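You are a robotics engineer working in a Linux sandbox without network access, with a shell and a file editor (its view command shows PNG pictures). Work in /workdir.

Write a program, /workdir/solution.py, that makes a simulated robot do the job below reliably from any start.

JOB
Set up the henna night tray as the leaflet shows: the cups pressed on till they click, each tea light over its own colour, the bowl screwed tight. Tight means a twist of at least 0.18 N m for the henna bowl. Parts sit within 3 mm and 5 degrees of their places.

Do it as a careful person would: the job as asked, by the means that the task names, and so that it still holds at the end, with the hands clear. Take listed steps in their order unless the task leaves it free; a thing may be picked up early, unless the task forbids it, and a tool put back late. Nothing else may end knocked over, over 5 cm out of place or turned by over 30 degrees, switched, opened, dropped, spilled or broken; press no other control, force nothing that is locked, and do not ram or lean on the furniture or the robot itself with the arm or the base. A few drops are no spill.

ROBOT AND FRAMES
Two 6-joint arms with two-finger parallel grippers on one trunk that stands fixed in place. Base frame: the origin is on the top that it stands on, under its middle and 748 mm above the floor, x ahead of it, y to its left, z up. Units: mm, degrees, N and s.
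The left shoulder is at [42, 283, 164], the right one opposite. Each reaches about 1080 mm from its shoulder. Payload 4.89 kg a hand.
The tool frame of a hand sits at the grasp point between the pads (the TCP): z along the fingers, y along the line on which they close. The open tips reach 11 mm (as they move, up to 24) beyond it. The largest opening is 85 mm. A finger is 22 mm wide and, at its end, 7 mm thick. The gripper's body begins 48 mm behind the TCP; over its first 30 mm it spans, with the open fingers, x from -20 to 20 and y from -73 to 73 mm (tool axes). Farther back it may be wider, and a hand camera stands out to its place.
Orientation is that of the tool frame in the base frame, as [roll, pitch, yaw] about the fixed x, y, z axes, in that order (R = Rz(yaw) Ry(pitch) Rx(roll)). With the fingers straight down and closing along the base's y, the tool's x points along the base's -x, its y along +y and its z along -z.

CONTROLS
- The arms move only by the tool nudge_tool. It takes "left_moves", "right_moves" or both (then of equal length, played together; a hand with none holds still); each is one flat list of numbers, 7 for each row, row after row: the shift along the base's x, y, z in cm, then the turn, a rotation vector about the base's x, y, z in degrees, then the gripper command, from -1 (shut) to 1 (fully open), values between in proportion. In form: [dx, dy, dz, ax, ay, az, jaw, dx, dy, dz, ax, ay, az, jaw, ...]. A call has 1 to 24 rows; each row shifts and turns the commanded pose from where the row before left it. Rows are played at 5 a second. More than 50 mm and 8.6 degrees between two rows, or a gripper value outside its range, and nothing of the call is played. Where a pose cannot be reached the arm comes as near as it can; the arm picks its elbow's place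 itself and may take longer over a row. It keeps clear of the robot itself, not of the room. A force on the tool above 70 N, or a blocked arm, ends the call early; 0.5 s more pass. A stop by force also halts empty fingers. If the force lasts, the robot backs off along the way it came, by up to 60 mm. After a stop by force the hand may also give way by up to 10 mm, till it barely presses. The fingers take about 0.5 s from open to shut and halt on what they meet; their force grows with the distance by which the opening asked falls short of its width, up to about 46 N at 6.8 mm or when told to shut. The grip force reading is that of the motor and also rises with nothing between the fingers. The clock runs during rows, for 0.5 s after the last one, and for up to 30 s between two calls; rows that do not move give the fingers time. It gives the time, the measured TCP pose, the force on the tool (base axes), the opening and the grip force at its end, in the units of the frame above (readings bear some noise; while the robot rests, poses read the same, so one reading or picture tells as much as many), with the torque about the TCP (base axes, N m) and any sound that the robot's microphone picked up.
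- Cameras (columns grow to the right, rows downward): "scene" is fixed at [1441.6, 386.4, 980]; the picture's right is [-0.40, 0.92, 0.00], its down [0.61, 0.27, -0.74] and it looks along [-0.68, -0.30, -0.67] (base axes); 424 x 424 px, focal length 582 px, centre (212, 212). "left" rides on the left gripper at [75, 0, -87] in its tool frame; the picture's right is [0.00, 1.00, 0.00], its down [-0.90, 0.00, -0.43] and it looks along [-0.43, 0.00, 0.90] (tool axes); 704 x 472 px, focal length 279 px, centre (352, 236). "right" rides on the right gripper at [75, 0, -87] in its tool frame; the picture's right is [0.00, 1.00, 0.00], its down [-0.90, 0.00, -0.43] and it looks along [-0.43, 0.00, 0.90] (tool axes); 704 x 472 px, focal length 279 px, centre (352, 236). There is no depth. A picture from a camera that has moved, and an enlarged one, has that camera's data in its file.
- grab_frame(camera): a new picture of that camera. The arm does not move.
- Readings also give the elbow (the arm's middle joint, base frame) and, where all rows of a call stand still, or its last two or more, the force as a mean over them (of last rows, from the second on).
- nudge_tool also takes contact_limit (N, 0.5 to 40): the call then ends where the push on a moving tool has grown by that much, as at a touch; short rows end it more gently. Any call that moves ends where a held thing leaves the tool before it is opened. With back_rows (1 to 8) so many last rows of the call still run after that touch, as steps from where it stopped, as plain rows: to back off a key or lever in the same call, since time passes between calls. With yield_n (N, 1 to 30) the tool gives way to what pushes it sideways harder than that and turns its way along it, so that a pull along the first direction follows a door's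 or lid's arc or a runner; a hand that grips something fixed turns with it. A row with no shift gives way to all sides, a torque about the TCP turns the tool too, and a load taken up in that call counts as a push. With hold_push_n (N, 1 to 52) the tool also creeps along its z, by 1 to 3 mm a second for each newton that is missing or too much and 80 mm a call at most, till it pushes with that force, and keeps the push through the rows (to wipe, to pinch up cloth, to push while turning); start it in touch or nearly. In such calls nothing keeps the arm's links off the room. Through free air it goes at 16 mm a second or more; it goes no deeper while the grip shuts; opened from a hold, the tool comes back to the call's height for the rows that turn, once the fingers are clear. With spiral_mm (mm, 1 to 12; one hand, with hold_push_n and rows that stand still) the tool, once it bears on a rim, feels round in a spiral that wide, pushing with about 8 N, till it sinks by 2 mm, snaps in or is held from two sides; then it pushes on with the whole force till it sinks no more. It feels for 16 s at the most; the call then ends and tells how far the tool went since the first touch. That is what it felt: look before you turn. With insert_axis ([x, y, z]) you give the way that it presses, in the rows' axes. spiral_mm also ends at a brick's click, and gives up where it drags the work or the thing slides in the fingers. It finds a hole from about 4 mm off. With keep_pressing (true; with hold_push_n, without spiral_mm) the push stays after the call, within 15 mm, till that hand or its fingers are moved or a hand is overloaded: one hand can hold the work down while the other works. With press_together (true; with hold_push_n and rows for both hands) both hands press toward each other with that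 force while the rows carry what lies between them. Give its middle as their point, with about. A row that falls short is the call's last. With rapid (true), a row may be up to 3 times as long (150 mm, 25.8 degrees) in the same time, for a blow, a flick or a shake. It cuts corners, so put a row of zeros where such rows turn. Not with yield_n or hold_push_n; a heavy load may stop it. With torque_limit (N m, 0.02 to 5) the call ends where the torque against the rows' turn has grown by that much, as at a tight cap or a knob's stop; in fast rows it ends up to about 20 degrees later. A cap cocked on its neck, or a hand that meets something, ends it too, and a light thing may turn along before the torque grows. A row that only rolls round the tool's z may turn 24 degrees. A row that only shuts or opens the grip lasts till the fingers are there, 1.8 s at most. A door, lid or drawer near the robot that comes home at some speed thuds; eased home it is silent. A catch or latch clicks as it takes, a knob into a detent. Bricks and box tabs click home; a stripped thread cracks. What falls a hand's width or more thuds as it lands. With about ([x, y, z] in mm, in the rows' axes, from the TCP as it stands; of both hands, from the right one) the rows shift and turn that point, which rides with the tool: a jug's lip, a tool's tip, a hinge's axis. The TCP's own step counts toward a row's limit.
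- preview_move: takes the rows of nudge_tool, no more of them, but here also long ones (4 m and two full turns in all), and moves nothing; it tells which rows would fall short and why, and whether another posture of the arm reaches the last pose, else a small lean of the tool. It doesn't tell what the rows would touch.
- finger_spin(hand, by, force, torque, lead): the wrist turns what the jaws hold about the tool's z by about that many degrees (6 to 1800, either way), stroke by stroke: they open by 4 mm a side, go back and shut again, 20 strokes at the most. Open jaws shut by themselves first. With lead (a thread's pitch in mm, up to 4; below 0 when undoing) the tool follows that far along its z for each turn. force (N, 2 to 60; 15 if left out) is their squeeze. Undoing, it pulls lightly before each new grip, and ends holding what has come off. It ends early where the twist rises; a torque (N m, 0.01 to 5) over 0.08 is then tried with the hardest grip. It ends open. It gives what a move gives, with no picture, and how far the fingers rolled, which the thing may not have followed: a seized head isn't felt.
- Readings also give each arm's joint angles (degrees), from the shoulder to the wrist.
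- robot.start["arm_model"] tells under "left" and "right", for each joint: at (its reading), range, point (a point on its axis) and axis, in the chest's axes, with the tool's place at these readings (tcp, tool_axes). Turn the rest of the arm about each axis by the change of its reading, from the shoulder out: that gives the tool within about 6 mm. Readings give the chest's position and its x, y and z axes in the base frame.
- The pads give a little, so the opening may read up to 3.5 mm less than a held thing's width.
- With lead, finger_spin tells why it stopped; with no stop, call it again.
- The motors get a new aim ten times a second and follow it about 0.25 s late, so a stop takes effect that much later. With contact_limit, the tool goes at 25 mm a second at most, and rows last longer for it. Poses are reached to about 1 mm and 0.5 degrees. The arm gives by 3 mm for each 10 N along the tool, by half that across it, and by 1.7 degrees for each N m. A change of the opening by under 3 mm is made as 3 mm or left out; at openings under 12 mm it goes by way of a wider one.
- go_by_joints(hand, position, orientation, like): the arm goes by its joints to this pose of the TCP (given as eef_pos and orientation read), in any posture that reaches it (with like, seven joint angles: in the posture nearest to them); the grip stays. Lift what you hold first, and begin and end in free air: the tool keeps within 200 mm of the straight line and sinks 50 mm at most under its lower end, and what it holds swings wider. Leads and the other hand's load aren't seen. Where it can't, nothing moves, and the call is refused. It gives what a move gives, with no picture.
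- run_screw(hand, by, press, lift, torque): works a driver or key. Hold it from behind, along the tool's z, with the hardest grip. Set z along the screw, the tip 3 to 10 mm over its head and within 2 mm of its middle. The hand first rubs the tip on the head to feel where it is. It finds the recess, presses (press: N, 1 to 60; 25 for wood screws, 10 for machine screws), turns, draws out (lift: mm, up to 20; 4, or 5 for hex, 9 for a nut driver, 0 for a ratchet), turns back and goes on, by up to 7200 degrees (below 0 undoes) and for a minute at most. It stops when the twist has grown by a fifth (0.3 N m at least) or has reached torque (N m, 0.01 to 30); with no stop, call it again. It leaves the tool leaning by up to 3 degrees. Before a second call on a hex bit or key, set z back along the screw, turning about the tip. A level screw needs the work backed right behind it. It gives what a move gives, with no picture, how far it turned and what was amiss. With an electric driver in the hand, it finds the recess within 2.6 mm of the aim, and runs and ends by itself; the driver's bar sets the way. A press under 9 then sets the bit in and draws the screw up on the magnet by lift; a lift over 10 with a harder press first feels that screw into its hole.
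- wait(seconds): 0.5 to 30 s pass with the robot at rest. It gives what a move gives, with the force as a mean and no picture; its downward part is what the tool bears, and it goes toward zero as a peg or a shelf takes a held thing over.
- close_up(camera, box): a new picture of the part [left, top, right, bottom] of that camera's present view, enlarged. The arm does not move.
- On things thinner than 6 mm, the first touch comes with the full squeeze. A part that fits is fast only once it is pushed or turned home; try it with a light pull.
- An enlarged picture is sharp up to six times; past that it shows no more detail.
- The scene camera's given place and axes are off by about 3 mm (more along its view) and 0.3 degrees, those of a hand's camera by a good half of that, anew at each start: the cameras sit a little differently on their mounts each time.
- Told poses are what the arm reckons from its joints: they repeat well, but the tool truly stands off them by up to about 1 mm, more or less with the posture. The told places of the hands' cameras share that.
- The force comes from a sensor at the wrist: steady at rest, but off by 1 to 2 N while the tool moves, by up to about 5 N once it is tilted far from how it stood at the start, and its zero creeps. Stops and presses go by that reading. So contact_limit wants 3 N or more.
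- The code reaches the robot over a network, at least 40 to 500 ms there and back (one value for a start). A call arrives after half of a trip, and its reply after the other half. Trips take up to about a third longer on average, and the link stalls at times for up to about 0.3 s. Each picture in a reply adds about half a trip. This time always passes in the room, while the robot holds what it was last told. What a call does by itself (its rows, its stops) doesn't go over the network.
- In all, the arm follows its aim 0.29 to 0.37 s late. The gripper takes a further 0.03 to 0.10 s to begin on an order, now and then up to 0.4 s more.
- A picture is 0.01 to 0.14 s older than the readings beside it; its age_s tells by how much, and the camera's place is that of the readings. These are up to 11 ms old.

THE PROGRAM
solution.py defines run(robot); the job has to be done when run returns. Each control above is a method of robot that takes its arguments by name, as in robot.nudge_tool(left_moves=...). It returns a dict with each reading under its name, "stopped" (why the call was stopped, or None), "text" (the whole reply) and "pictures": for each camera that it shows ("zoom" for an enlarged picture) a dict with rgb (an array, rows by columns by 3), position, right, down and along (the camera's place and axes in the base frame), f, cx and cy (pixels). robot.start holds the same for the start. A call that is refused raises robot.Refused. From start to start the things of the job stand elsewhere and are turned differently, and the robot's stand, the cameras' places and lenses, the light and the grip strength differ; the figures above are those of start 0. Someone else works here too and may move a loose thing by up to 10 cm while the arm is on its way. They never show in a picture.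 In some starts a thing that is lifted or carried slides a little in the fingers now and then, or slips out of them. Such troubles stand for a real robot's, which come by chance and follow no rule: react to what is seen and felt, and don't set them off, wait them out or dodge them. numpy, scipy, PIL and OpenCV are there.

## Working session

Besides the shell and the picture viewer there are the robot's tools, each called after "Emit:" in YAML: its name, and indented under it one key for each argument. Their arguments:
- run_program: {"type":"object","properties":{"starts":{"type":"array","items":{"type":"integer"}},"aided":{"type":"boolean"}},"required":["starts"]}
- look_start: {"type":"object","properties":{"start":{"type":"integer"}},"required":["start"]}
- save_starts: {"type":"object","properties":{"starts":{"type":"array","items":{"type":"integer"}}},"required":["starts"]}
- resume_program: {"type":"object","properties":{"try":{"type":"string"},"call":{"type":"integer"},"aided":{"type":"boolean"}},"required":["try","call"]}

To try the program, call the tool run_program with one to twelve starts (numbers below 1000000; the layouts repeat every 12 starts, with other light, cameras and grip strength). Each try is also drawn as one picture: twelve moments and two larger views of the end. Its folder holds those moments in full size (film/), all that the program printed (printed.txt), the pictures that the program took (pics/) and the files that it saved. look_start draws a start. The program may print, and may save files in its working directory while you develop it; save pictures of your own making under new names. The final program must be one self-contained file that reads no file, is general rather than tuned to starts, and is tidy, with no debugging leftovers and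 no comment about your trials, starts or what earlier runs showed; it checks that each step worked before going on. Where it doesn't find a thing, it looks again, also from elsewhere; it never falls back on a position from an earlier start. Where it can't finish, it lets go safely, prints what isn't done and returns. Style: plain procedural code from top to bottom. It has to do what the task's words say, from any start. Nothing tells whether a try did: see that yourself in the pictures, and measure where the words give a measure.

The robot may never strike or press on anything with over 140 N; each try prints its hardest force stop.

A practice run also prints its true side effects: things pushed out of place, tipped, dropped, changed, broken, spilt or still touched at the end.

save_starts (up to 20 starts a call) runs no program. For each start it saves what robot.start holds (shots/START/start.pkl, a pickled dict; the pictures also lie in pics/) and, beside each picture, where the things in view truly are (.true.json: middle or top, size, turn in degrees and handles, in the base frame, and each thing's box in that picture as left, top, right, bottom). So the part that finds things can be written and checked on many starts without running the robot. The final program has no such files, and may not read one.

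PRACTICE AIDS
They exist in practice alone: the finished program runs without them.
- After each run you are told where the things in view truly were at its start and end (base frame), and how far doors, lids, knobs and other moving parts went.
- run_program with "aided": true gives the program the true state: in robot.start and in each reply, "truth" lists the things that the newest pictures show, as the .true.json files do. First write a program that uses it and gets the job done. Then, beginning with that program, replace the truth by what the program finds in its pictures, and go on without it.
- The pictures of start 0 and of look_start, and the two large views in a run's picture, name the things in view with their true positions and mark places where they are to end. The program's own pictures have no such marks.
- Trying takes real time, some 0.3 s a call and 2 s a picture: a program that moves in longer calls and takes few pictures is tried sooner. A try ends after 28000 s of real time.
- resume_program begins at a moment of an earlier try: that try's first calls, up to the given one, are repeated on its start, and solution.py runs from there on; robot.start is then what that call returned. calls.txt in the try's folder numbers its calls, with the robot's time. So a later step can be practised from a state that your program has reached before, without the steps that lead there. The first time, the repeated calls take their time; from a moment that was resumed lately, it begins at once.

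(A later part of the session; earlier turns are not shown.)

Emit:
resume_program:
  try: "010_start15"
  call: 72
  aided: true

```text
start 15: the program ran to its end; ended at 448 s after 130 calls; force stops 0; side effects: ht light2 is still touched; picture: runs/011_start15/film.png
truly, at the start (base frame, mm): henna tray middle [484.0, 24.0, 40.0], turned 90.0 degrees; turned pillar middle [479.0, 399.0, 32.0], turned 88.0 degrees; cone carrier middle [545.0, 281.0, 10.0], turned 118.0 degrees; domed lid middle [583.0, -172.0, 20.0], turned -76.0 degrees; bridal henna cone middle [394.0, 247.0, 61.0], turned 88.0 degrees; tea light middle [535.0, -251.0, 9.0], turned -89.0 degrees; bridal henna cone middle [396.0, 297.0, 61.0], turned 88.0 degrees; tea light middle [603.0, -357.0, 9.0], turned 46.0 degrees; bridal henna cone middle [397.0, 347.0, 61.0], turned 88.0 degrees; tea light middle [592.0, -280.0, 9.0], turned -33.0 degrees; bridal henna cone middle [399.0, 397.0, 61.0], turned 88.0 degrees; tea light middle [459.0, -182.0, 9.0], turned 88.0 degrees; henna bowl middle [604.0, 389.0, 21.0], turned -2.0 degrees; candle cup middle [376.0, -335.0, 13.0], turned -2.0 degrees; candle cup middle [364.0, -259.0, 13.0], turned -120.0 degrees; candle cup middle [341.0, -183.0, 13.0], turned 84.0 degrees
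truly, at the end (base frame, mm): henna tray middle [477.0, 24.0, 40.0], turned 90.0 degrees; turned pillar middle [479.0, 399.0, 32.0], turned 88.0 degrees; cone carrier middle [545.0, 281.0, 10.0], turned 118.0 degrees; domed lid middle [583.0, -172.0, 20.0], turned -76.0 degrees; bridal henna cone middle [394.0, 247.0, 61.0], turned 88.0 degrees; tea light middle [545.0, -46.0, 24.0], turned 31.0 degrees; bridal henna cone middle [396.0, 297.0, 61.0], turned 88.0 degrees; tea light middle [603.0, -357.0, 9.0], turned 46.0 degrees; bridal henna cone middle [397.0, 347.0, 61.0], turned 88.0 degrees; tea light middle [592.0, -279.0, 23.0], turned -33.0 degrees; bridal henna cone middle [399.0, 397.0, 61.0], turned 88.0 degrees; tea light middle [547.0, 93.0, 24.0], turned 71.0 degrees; henna bowl middle [604.0, 389.0, 21.0], turned -2.0 degrees; candle cup middle [408.0, 93.0, 12.0], turned 33.0 degrees; candle cup middle [547.0, 92.0, 12.0], turned -136.0 degrees; candle cup middle [546.0, -46.0, 12.0], turned -175.0 degrees
2 the fingers met something on their way to the cup
2 the cup is no longer where it was
5 the light is not in the fingers
5 the light is not in the fingers
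5 the light is not in the fingers
6 the light cannot be set in this grip
6 the light cannot be set in this grip
6 the light cannot be set in this grip
6 the light cannot be set in this grip
Setback('the light cannot be set in this grip')
```

```bash
cd /workdir && ./lg 11 15 84 200 230 | grep -vE "choose_grasp|> seek|> set_part|line_up|> pick|^ |let_go" | sed -E 's/\[-?1[78][0-9.]+,-?0\.[0-9],/[/' | awk 'NR>=8 && NR<=20 || NR>=38' | head -75
```

```text
[91 v35] = measure_tray (v35) -> None borne 0.65 [483.9,23.6,-0.8] t0.0/37 y-90.4
[91 v35] = measure_grip (cup,v35) -> None borne 0.91 [0.3,-0.3,34.1] t179.8/76 y-179.9
[92 v35]  r 2  [415.6,93.3,45.1] [-135.3] F [0.2,0.0,0.1] Mz 0.02 w 48.0 41.7 
[93 v35]  r 3 {cl: 5.0} [415.6,93.4,36.2] [-135.3] F [0.3,0.7,0.4] Mz 0.03 w 48.0 42.2 
[94 v35]  r 5 {cl: 5.0} [415.6,93.5,34.1] [-135.3] F [0.0,0.6,0.9] Mz 0.02 w 48.0 41.6 [row 5 (right hand): TOUCH]
[95 v35]  r 6 {hold_push_n: 10} [416.0,93.8,33.9] [-135.3] F [-0.7,-0.4,9.4] Mz 0.03 w 48.0 41.5 
[95 v35] [ 0.74 -0.56  0.62] [stopped,text,time_s,truth,pictures]
[96 v35]  r 6 {hold_push_n: 20} [415.8,94.0,33.0] [-135.3] F [-2.1,-1.9,20.4] Mz 0.03 w 48.0 41.6 
[96 v35] [ 0.79 -0.27 -0.28] [stopped,text,time_s,truth,pictures]
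[97 v35]  r 6 {hold_push_n: 30} [416.8,94.8,24.9] [-135.1] F [-1.3,-1.4,25.2] Mz 0.11 w 47.3 38.1 
[97 v35] [ 2.13 -0.11 -8.38] [stopped,text,time_s,truth,pictures]
[98 v35]  r 6 {hold_push_n: 40} [417.0,94.8,24.6] [-134.9] F [-4.2,-5.5,39.2] Mz 0.23 w 47.3 38.1 
[98 v35] [ 2.21  0.11 -8.68] [stopped,text,time_s,truth,pictures]
[112 v40] = measure_tray (v40) -> None borne 0.62 [480.3,28.3,-0.9] t0.0/-66 y-90.5
[112 v40] = measure_grip (cup,v40) -> None borne 0.87 [1.2,-0.1,35.1] t179.8/-43 y165.1
[113 v40]  r 2  [411.9,-41.9,46.6] [134.4] F [-0.3,0.1,0.2] Mz 0.01 w 47.3 41.0 
[114 v40]  r 3 {cl: 5.0} [411.9,-41.8,37.3] [134.4] F [0.1,0.8,-0.2] Mz 0.02 w 47.3 41.9 
[115 v40]  r 5 {cl: 5.0} [411.8,-41.3,35.0] [134.4] F [-0.3,0.5,1.7] Mz 0.02 w 47.3 41.3 [row 5 (right hand): TOUCH]
[116 v40]  r 6 {hold_push_n: 10} [411.9,-41.2,34.9] [134.4] F [-2.3,-0.6,8.8] Mz 0.02 w 47.3 42.0 
[116 v40] [0.37 0.19 0.68] [stopped,text,time_s,truth,pictures]
[117 v40]  r 6 {hold_push_n: 20} [411.6,-41.7,33.8] [134.5] F [-4.5,-2.7,19.2] Mz 0.04 w 47.3 41.7 [heard: snap]
[117 v40] [ 0.35 -0.2  -0.42] [stopped,text,time_s,heard,truth,pictures]
[118 v40]  r 6 {hold_push_n: 30} [411.6,-41.3,33.1] [134.6] F [-6.5,-4.3,28.6] Mz 0.08 w 47.3 41.2 
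[118 v40] [ 0.24  0.24 -1.12] [stopped,text,time_s,truth,pictures]
[119 v40]  r 6 {hold_push_n: 40} [411.7,-41.5,24.9] [134.7] F [-8.2,-5.1,37.9] Mz 0.03 w 46.3 40.0 
[119 v40] [ 0.34 -0.18 -9.32] [stopped,text,time_s,truth,pictures]
[120 v40]  r 6 {hold_push_n: 50} [411.9,-41.4,24.6] [134.7] F [-10.7,-5.7,50.2] Mz 0.07 w 46.3 39.5 
[120 v40] [ 0.37 -0.34 -9.62] [stopped,text,time_s,truth,pictures]
[121 v40]  r 1  [412.0,-41.3,24.9] [134.7] F [0.8,1.5,2.5] Mz 0.01 w 66.7 0.0 
[122 v40]  r 4  [411.4,-42.0,45.3] [134.7] F [0.2,0.3,-0.3] Mz 0.01 w 66.5 0.0 
[124 v42] = spot_tray (v42,[480.27,28.26,-0.86],280) -> ([476.3,21.3,-0.9] t0.0/0 y-90.5,0.33) borne 0.13 
[124 v42] = fit_tray (v42,[476.3,21.3,-0.9] t0.0/0 y-90.5) -> ([476.6,23.7,-1.1] t0.0/78 y-90.5,0.85)  
[124 v42] = measure_tray (v41) -> None  [476.6,23.7,-1.1] t0.0/78 y-90.5
[124 v42] SEAT cup [-0.1  -0.28 -0.17] 0.07225120681962732 0.9325842696629213
[125 v42]    . wait r 0 {seconds: 0.5} [411.3,-42.0,45.3] [134.7] F [0.3,0.5,-0.1] Mz 0.01 w 66.5 0.2 
[125 v42] CHECKPOINT 4 call 125
[126 v42]  r 12  [534.9,-250.9,77.9] [104.8] F [0.3,0.7,0.4] Mz 0.01 w 55.7 0.1 
[127 v43] = measure (light,right) -> 2.49 borne 0.98 
[128 v43]  r 10 {cl: 5.0} [534.6,-251.6,31.1] [104.9] F [0.0,0.2,0.5] Mz 0.01 w 55.7 0.0 
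[129 v44] = measure (light,right) -> 1.07 borne 0.96 
[130 v44]  r 1  [534.7,-251.6,31.5] [104.9] F [0.0,0.0,0.6] Mz 0.01 w 37.7 11.0 
[131 v44]  r 2  [534.6,-251.7,45.2] [104.9] F [0.7,0.3,-0.5] Mz 0.01 w 37.7 10.6 
[132 v44]  r 19  [544.6,-47.1,67.9] [-135.5] F [0.0,0.0,-0.1] Mz 0.03 w 37.7 10.6 
[133 v45] = measure_tray (v45) -> None borne 0.64 [476.8,23.6,-0.9] t0.0/80 y-90.5
[133 v45] = measure_grip (light,v45) -> None borne 0.97 [-0.1,-0.2,29.7] t178.8/165 y104.8
[134 v45]  r 3  [544.8,-47.0,57.5] [179.7,1.3,-135.5] F [0.0,0.2,0.1] Mz 0.01 w 37.7 10.5 
[135 v45]  r 3 {cl: 5.0} [544.5,-47.1,46.7] [179.8,1.2,-135.5] F [0.3,0.5,0.8] Mz 0.02 w 37.7 12.9 
[136 v45]  r 5 {cl: 5.0} [544.6,-47.1,46.7] [179.8,1.2,-135.5] F [0.5,0.3,1.2] Mz 0.02 w 37.7 19.7 [row 3 (right hand): TOUCH]
[136 v45] LOWER [-0.24  0.42  3.41]
[137 v45]  r 3 {hold_push_n: 8,spiral_mm: 2,insert_axis: [0,0,-1]} [544.1,-46.6,46.5] [-180.0,1.2,-136.7] F [2.3,-3.3,7.0] Mz 0.03 w 37.7 19.3 [the right tool went since the first touch: [-0.6,0.5,0.0]]
[137 v45] FINAL [0.32 0.58 3.21]
[138 v45]  r 1  [544.3,-46.6,46.5] [-180.0,1.2,-136.7] F [-0.1,0.2,0.2] Mz 0.03 w 55.2 0.1 
[139 v45]  r 4  [542.3,-45.7,83.5] [180.0,1.2,-135.7] F [-0.2,0.8,0.1] Mz 0.01 w 55.2 0.0 
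[140 v46] = measure_tray (v46) -> None borne 0.88 [477.0,23.6,-0.9] t0.0/82 y-90.5
[140 v46] SEAT light [ 0.49 -0.21  0.22] 1.2144349359475792 0.7745098039215687
[141 v46]    . wait r 0 {seconds: 0.5} [542.4,-45.7,83.2] [180.0,1.2,-135.7] F [0.2,0.7,0.1] Mz 0.0 w 55.2 0.2 
[141 v46] CHECKPOINT 5 call 141
[142 v46]  r 20  [163.7,-239.0,708.6] [-160.1] F [0.3,0.6,-0.2] Mz 0.01 w 55.2 0.0 
[143 v46]  l 23  [459.9,-181.5,76.4] [135.0] F [-0.4,-0.6,0.7] Mz 0.0 w 55.9 0.0 
[144 v47] = measure (light,left) -> 3.60 borne 0.97 
[145 v47]  l 10 {cl: 5.0} [459.9,-181.5,29.1] [135.0] F [0.6,-0.6,1.4] Mz -0.01 w 55.9 0.1 
[146 v48] = measure (light,left) -> 3.13 borne 0.96 
[147 v48]  l 1 {cl: 5.0} [459.8,-181.7,31.9] [-179.5,-1.2,134.9] F [-0.4,-0.7,0.9] Mz 0.0 w 55.9 0.0 
[148 v49] = measure (light,left) -> 0.45 borne 0.91 
[149 v49]  l 1  [459.9,-181.8,32.2] [-179.5,-1.2,135.0] F [-0.2,-0.6,1.1] Mz 0.0 w 37.7 7.4 
[149 v49] !! pick Setback(the light is not in the fingers) 
[149 v49] > overlook ([458.98,-181.49,13.05],170,180)
[150 v49]  l 9  [503.9,-103.3,192.7] [150.1] F [-1.1,0.0,-0.2] Mz 0.02 w 85.2 0.2 
[152 v50]  l 8  [413.5,-259.6,193.1] [150.1] F [-0.3,-0.3,0.5] Mz 0.0 w 85.2 0.0 
[154 v52] = overlook ([458.98,-181.49,13.05],170,180) -> (v50,v51,v52)  
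[154 v52] = take_stock ((((v50,v51,v52),[458.98,-181.49,13.05],170))) -> ()  
[155 v52]  l 7  [458.7,-181.7,76.3] [150.1] F [-0.6,-0.1,0.5] Mz 0.0 w 55.9 0.0 
[156 v53] = measure (light,left) -> 2.55 borne 0.96 
[157 v53]  l 10 {cl: 5.0} [459.4,-181.3,30.0] [150.1] F [0.6,0.3,0.6] Mz 0.0 w 55.9 0.1 
[158 v54] = measure (light,left) -> 1.40 borne 0.89 
```

```bash
cd /workdir && ls && wc -l src/*.py dev/*.py && cat src/10_head.py src/20_shapes.py src/30_geom.py
```

```text
dev
lg
mk
mont.py
par
pics
plan
py
rs
runs
shots
solution.py
src
start0
tr.py
   17 src/10_head.py
   36 src/20_shapes.py
   65 src/30_geom.py
  109 src/40_outline.py
  128 src/50_vision.py
   56 src/60_arm.py
  114 src/62_room.py
  181 src/64_move.py
   60 src/66_look.py
  210 src/70_survey.py
  203 src/72_search.py
  227 src/80_handle.py
  110 src/82_leaflet.py
  121 src/85_assemble.py
    8 src/90_run.py
   48 dev/base.py
    9 dev/exp_leaf.py
   17 dev/exp_main.py
   10 dev/exp_survey.py
   54 dev/hooks.py
   13 dev/pk.py
   48 dev/t_plan.py
   16 dev/t_stock.py
   28 dev/v0.py
   56 dev/vz.py
 1944 total
"""Sets up the henna night tray in the leaflet's order: cups, tea lights, pillar, cone
carrier, bowl, lid, cones.

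Things are found by laying their known outlines on the edges in the pictures. The painted
pattern of the tray calibrates the cameras. Lengths are in mm and angles in degrees; a pose
is a 4 x 4 matrix, and a part's origin is the middle of its foot, with z along its axis.
"""
import functools
import itertools

import cv2
import numpy as np
from scipy import ndimage
from scipy.optimize import least_squares
from scipy.spatial.distance import cdist
from scipy.spatial.transform import Rotation

JOB = {}                # the robot, its last readings and all that has been found

# ---------------------------------------------------------------- the things

FLOOR = 5.4             # the tray's painted floor, over the table
MAT = 8.0               # the mats' tops, over the table
TRAY_RADIUS, PEG_RING, SOCKET_RING = 136.0, 98.0, 52.0
ROD_TOP = 88.6          # over the tray's floor
CUP_FLOOR = 14.5
LEAFLET_WIDTH, LEAFLET_HEIGHT, LEAFLET_FOOT, LEAFLET_SLOPE = 420.0, 297.0, 196.0, 60.0
COUNTS = {"cup": 4, "light": 4, "pillar": 1, "carrier": 1, "bowl": 1, "lid": 1, "cone": 4}

# Half sections (radius, height), from the axis at the foot round to the axis at the top.
CONE_HEAD = [(8.4, 72), (8.6, 74), (8.8, 76.2), (10.7, 93.6), (10.9, 95.8), (11.1, 98),
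             (11.8, 106), (10.5, 112), (6.2, 119.5)]
SECTIONS = {
    "cup": [(3.9, 7), (3.9, 0), (16, 0), (16, 2), (10, 5), (12, 8), (23.5, 13), (23.5, 22),
            (24.5, 24), (21, 24), (19.8, 22.5), (19.8, CUP_FLOOR)],
    "light": [(18, 0), (19, 1), (19, 15.5)],
    "pillar": [(7.3, 8), (7.3, 0), (17, 0), (17, 3), (11, 7), (9.5, 14), (9.5, 18), (13, 21),
               (13, 41), (9.5, 44), (9.5, 48), (11, 55), (17, 59), (17, 62), (7.3, 62), (7.3, 54)],
    "carrier": [(14, 0), (14, 17.3), (13.5, 18)],
    "bowl": [(16, 0), (16, 2), (9, 6), (9, 11), (22, 15), (27, 22), (27, 38), (28.5, 40),
             (25.4, 40), (24, 38), (24, 29.3)],
    "lid": [(23.5, 0), (23.5, 5.5), (28.5, 5.5), (28.5, 7.5), (20, 14), (6, 22), (7.5, 23.5),
            (7.5, 32), (1, 38)],
    "cone": [(1.7, 0)] + CONE_HEAD,
    "cone head": [(7.3, 60)] + CONE_HEAD,
    "tray": [(6, 0), (6, ROD_TOP)],
    "leaflet": [(0, 0), (0, 1)],
}
# The corners of each section that show as circles.
CREASES = {"cup": (1, 2, 6, 8, 9), "light": (1, 2), "pillar": (1, 2, 13, 14), "carrier": (2,),
           "bowl": (0, 5, 7, 8), "lid": (0, 3, 6, 7), "cone": (0, 1, 3, 4, 6, 9),
           "cone head": (1, 3, 4, 6, 9), "tray": (), "leaflet": ()}


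# ---------------------------------------------------------------- geometry

UP = np.array([0.0, 0.0, 1.0])


def unit(vectors):
    return vectors / np.maximum(np.linalg.norm(vectors, axis=-1, keepdims=True), 1e-9)


def shift(x=0.0, y=0.0, z=0.0):
    pose = np.eye(4)
    pose[:3, 3] = x, y, z
    return pose


def turn(x=0.0, y=0.0, z=0.0):
    """The pose that turns by this rotation vector."""
    pose = np.eye(4)
    pose[:3, :3] = cv2.Rodrigues(np.radians([x, y, z]))[0]
    return pose


def placed(position, pose):
    """The pose's orientation at another position."""
    pose = pose.copy()
    pose[:3, 3] = position
    return pose


def apply(pose, points):
    return np.asarray(points, float) @ pose[:3, :3].T + pose[:3, 3]


def nudged(pose, step, pivot):
    """The pose shifted by step[:3] and turned about the pivot by step[3:]."""
    return shift(*(pivot + step[:3])) @ turn(*step[3:]) @ shift(*-pivot) @ pose


def difference(start, goal):
    """The shift and the rotation vector that lead from one pose to another."""
    spin = Rotation.from_matrix(goal[:3, :3] @ start[:3, :3].T).as_rotvec(degrees=True)
    return np.r_[goal[:3, 3] - start[:3, 3], spin]


def bearing(vector):
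    return np.degrees(np.arctan2(vector[1], vector[0]))


def heading(angle):
    return turn(z=angle)[:3, 0]


def tilt_of(pose):
    return np.degrees(np.arccos(np.clip(pose[2, 2], -1, 1)))


def wrapped(angle, period=360):
    return (angle + period / 2) % period - period / 2


def apart(a, b):
    """The distance of two points as seen from above."""
    return np.hypot(a[0] - b[0], a[1] - b[1])
```

```bash
cd /workdir && cat src/40_outline.py src/50_vision.py
```

```text
# ---------------------------------------------------------------- outlines
# An outline is an array with a row [point, direction] for each piece of edge.

def circle_edge(radius, height, middle=(0, 0), spacing=2.0):
    angles = np.linspace(0, 2 * np.pi, int(2 * np.pi * radius / spacing) + 1, endpoint=False)
    cos, sin, zero = np.cos(angles), np.sin(angles), 0 * angles
    return np.c_[middle[0] + radius * cos, middle[1] + radius * sin, height + zero, -sin, cos, zero]


def line_edge(start, end, spacing=2.0):
    start, end = np.array(start, float), np.array(end, float)
    count = max(1, round(np.linalg.norm(end - start) / spacing))
    shares = (np.arange(count)[:, None] + 0.5) / count
    return np.c_[start + shares * (end - start), np.tile(unit(end - start), (count, 1))]


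def posed(pose, edges):
    return np.c_[apply(pose, edges[:, :3]), edges[:, 3:] @ pose[:3, :3].T]


def all_round(edges, count):
    return np.vstack([posed(turn(z=360 * k / count), np.vstack(edges)) for k in range(count)])


def peg_place(number):
    """Pegs 0 and 2 stand in the pink flowers, 1 and 3 in the green ones."""
    return shift(*PEG_RING * heading(45 + 90 * number))


def painted_edges():
    """The dots and the petals' tips on the tray's floor."""
    def flower(petals, tip, shoulder, half_width, spacing):
        return all_round([line_edge((shoulder, side * half_width, 0), (tip, 0, 0), spacing)[:-1]
                          for side in (-1, 1)], petals)

    dots = [circle_edge(3, 0, 121.6 * heading(7.5 * k), 3) for k in range(-3, 4)]
    big = flower(16, 76.8, 59, 9.5, 4)
    edges = [all_round(dots, 4), big[np.abs(wrapped(bearing(big.T), 90)) < 30]]
    for k in range(4):
        edges.append(posed(peg_place(k), flower(10, 38.4, 29, 7.4, 3)))
        edges.append(posed(shift(*98.6 * heading(90 * k)), flower(6, 15.9, 11.5, 4.9, 2)))
    edges = np.vstack(edges)
    return edges[np.hypot(edges[:, 0], edges[:, 1]) < 126]


def carrier_edges():
    ring = circle_edge(14.5, 4.5, (SOCKET_RING, 0), 3)
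    return all_round([ring[ring[:, 0] > SOCKET_RING - 13], circle_edge(9.5, 3, (SOCKET_RING, 0), 3),
                      line_edge((15, 5, 4), (37, 5, 4), 3), line_edge((15, -5, 4), (37, -5, 4), 3),
                      line_edge((4.4, -3.5, 18), (4.4, 3.5, 18), 1)], 4)


def leaflet_edges(inset=0.0, spacing=6):
    x, low, high = LEAFLET_WIDTH / 2 - inset, inset, LEAFLET_HEIGHT - inset
    corners = [(-x, low, 0), (x, low, 0), (x, high, 0), (-x, high, 0)]
    sides = [line_edge(corners[k - 1], corners[k], spacing) for k in range(4)]
    return posed(turn(x=LEAFLET_SLOPE), np.vstack(sides))


def build_model(kind):
    """The edges that a thing always has, its flanks, and a map of its solid section."""
    section = np.array(SECTIONS[kind], float)
    edges = [circle_edge(*section[k]) for k in CREASES[kind]]
    flanks = np.vstack([line_edge((a[0], 0, a[1]), (b[0], 0, b[1]))
                        for a, b in zip(section, section[1:])])
    if kind in ("tray", "leaflet"):
        edges, flanks = [painted_edges() if kind == "tray" else leaflet_edges()], flanks[:0]
    if kind == "carrier":
        edges.append(carrier_edges())
    solid = np.zeros((1300, 320), np.uint8)
    corners = np.vstack([(-5, section[0, 1]), section, (-5, section[-1, 1])]) * 10 + (0, 20)
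    cv2.fillPoly(solid, [corners.round().astype(np.int32)], 1)
    return {"edges": np.vstack(edges), "flanks": flanks[flanks[:, 5] > 0.1],
            "solid": cv2.erode(solid, np.ones((5, 5), np.uint8)) > 0,
            "radius": section[:, 0].max(), "height": section[:, 1].max()}


MODELS = {kind: build_model(kind) for kind in SECTIONS}


def hidden_by(kind, pose, points, eye):
    """Which of the points the thing at this pose hides from the eye."""
    back = np.linalg.inv(pose)
    points, eye = apply(back, points), apply(back, eye)
    steps = 0.8 + 120 * np.linspace(0, 1, 40)[:, None] ** 2
    rays = points[:, None] + steps * unit(eye - points)[:, None]
    solid = MODELS[kind]["solid"]
    rows = np.clip(rays[..., 2] * 10 + 20.5, 0, solid.shape[0] - 1).astype(int)
    columns = np.minimum(np.hypot(rays[..., 0], rays[..., 1]) * 10 + 0.5, solid.shape[1] - 1)
    return solid[rows, columns.astype(int)].any(axis=1)


def outline(kind, pose, eye, most=2000):
    """The edges that a thing at this pose shows to the eye, in so many pieces at most."""
    model = MODELS[kind]
    x, y, z = apply(np.linalg.inv(pose), eye)
    radius, _, height, outward, _, upward = model["flanks"].T
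    grazing = (radius + outward / upward * (z - height)) / max(np.hypot(x, y), 1e-6)
    edges = [model["edges"]]
    for side in (-1, 1):
        angle = np.arctan2(y, x) + side * np.arccos(np.clip(grazing, -1, 1))
        cos, sin = np.cos(angle), np.sin(angle)
        edges.append(np.c_[radius * cos, radius * sin, height,
                           outward * cos, outward * sin, upward][np.abs(grazing) < 1])
    edges = np.vstack(edges)
    edges = posed(pose, edges[::len(edges) // most + 1])
    return edges[~hidden_by(kind, pose, edges[:, :3], eye)]


# ---------------------------------------------------------------- pictures

def slopes(rgb):
    """The colour slopes' products (xx, xy, yy) at each pixel, in units of the grain."""
    image = cv2.GaussianBlur(np.sqrt(rgb.astype(np.float32) + 8), (0, 0), 1.0)
    dx, dy = cv2.Scharr(image, -1, 1, 0) / 32, cv2.Scharr(image, -1, 0, 1) / 32
    products = np.dstack([(dx * dx).sum(2), (dx * dy).sum(2), (dy * dy).sum(2)])
    grain = np.percentile(products[..., 0] + products[..., 2], 20)
    return products / np.float32(np.clip(grain, 0.015 ** 2, 0.04 ** 2))


def edge_strength(products, cos, sin):
    """How strongly the colour changes in this direction, and not across it."""
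    xx, xy, yy = np.moveaxis(products, -1, 0)
    along = cos * cos * xx + 2 * cos * sin * xy + sin * sin * yy
    return np.sqrt(np.maximum(along - 5 * (xx + yy - along), 0))


def project(view, points):
    local = (np.asarray(points) - view["eye"][:3, 3]) @ view["eye"][:3, :3]
    return local[..., :2] / np.maximum(local[..., 2:], 1) * view["f"] + view["middle"]


def sample(image, pixels, how=cv2.INTER_LINEAR):
    return cv2.remap(image, np.clip(pixels, -99, 9999).astype(np.float32), None, how)


def in_sight(view, points):
    """Which points are in the picture and not behind the robot."""
    return sample(view["clear"], project(view, points)[None], cv2.INTER_NEAREST)[0] > 0


def screened(view, bodies):
    """The view, less what these convex sets of points cover in it."""
    clear = view["clear"].copy()
    for points in bodies:
        if ((points - view["eye"][:3, 3]) @ view["eye"][:3, 2]).min() > 10:
            cv2.fillConvexPoly(clear, cv2.convexHull(project(view, points).astype(np.int32)), 0)
    return {**view, "clear": clear}


def overhead(view, middle, half, step):
    """A level grid of points round the middle, their colours, and which are in sight."""
    span = np.arange(-half, half + step / 2, step)
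    points = middle + np.dstack([*np.meshgrid(span, span), np.zeros((len(span),) * 2)])
    pixels = project(view, points)
    seen = sample(view["clear"], pixels, cv2.INTER_NEAREST) > 0
    return points, sample(view["rgb"], pixels), seen


def has_colour(rgb, colour):
    red, green, blue = np.moveaxis(rgb + 4.0, -1, 0)
    if colour == "pink":
        return (red > 1.25 * green) & (blue > 0.95 * green) & (blue > 0.25 * red)
    if colour == "green":
        return (green > 1.05 * red) & (green > 1.15 * blue)
    if colour == "red":
        return (red > 2 * green) & (red > 2 * blue)
    if colour == "yellow":
        return (green > 1.9 * blue) & (green > 0.5 * red) & (red > green)
    if colour == "blue":
        return (blue > 0.95 * red) & (blue > 0.95 * green) & (blue > 30)
    return (blue > 0.62 * red) & (blue < 1.05 * red) & (green > blue) & (red > 70)


def match_edges(view, kind, pose, reach):
    """For each piece of the outline, the nearest clear edge of the picture within reach.

    Gives the points, the directions of search, the distances to the edges (nan where there
    is none), the size of a pixel there, and the share of the outline that is in sight.
    """
    eye = view["eye"][:3, 3]
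    edges = outline(kind, pose, eye)
    seen = in_sight(view, edges[:, :3])
    if seen.sum() < 8:
        return np.zeros((0, 3)), np.zeros((0, 3)), np.zeros(0), 1.0, 0.0
    points, ways = edges[seen, :3], edges[seen, 3:]
    normals = unit(np.cross(points - eye, ways))
    pixel = np.median((points - eye) @ view["eye"][:3, 2]) / view["f"]
    reach = max(reach, 2 * pixel)
    offsets = np.linspace(-reach, reach, 2 * min(int(reach / pixel), 40) + 5)
    way = unit(project(view, points + 0.1 * ways) - project(view, points))
    pixels = project(view, points[:, None] + offsets[:, None] * normals[:, None])
    strength = edge_strength(sample(view["slopes"], pixels, cv2.INTER_CUBIC), -way[:, 1:], way[:, :1])
    before, at, after = strength[:, :-2], strength[:, 1:-1], strength[:, 2:]
    merit = ((at > before) & (at >= after) & (at > 4)) * at / (at + 12)
    merit = merit * np.exp(-(offsets[1:-1] / reach) ** 2)
    best = np.arange(len(points)), merit.argmax(axis=1)
    between = (after - before)[best] / (4 * at - 2 * before - 2 * after + 1e-9)[best]
    gaps = offsets[best[1] + 1] + between * (offsets[1] - offsets[0])
    return points, normals, np.where(merit[best] > 0, gaps, np.nan), pixel, seen.mean()


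def weighted_rows(match, pivot, reach):
    """The equations that tie a small move about the pivot to the matched edges."""
    points, normals, gaps, pixel, _ = match
    weights = np.nan_to_num(1 / (1 + (gaps / max(0.4 * reach, 0.8 * pixel)) ** 2)) / (0.3 + pixel)
    rows = np.c_[normals, np.radians(np.cross(points - pivot, normals))]
    return rows * weights[:, None], np.nan_to_num(gaps) * weights


def fit(kind, pose, views, slack, reaches=(3, 2, 1.4, 1, 0.7, 0.5, 0.5)):
    """Moves the pose till its outline lies on the pictures' edges.

    slack tells how far it may be off, along and about the base's axes. Gives the pose and
    its support: the share of the outline that the pictures bear out.
    """
    total, hold = np.zeros(6), np.diag(1 / np.array(slack, float))
    for reach in reaches:
        pivot = apply(pose, (0, 0, 0 if kind == "tray" else 0.8 * MODELS[kind]["height"]))
        rows, gaps = zip(*[weighted_rows(match_edges(view, kind, pose, reach), pivot, reach)
                           for view in views])
        step = np.linalg.lstsq(np.vstack([*rows, hold]), np.concatenate([*gaps, -hold @ total]),
                               rcond=None)[0]
        pose, total = nudged(pose, step, pivot), total + step
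    return pose, support(kind, pose, views)


def support(kind, pose, views):
    borne, sight = 0.0, 0.0
    for view in views:
        _, _, gaps, pixel, share = match_edges(view, kind, pose, 0.8)
        if share:
            borne += share * np.mean(np.abs(gaps) < 0.3 + 0.6 * pixel)
            sight += share
    return borne / max(sight, 0.2 if kind == "tray" else 0.6)
```

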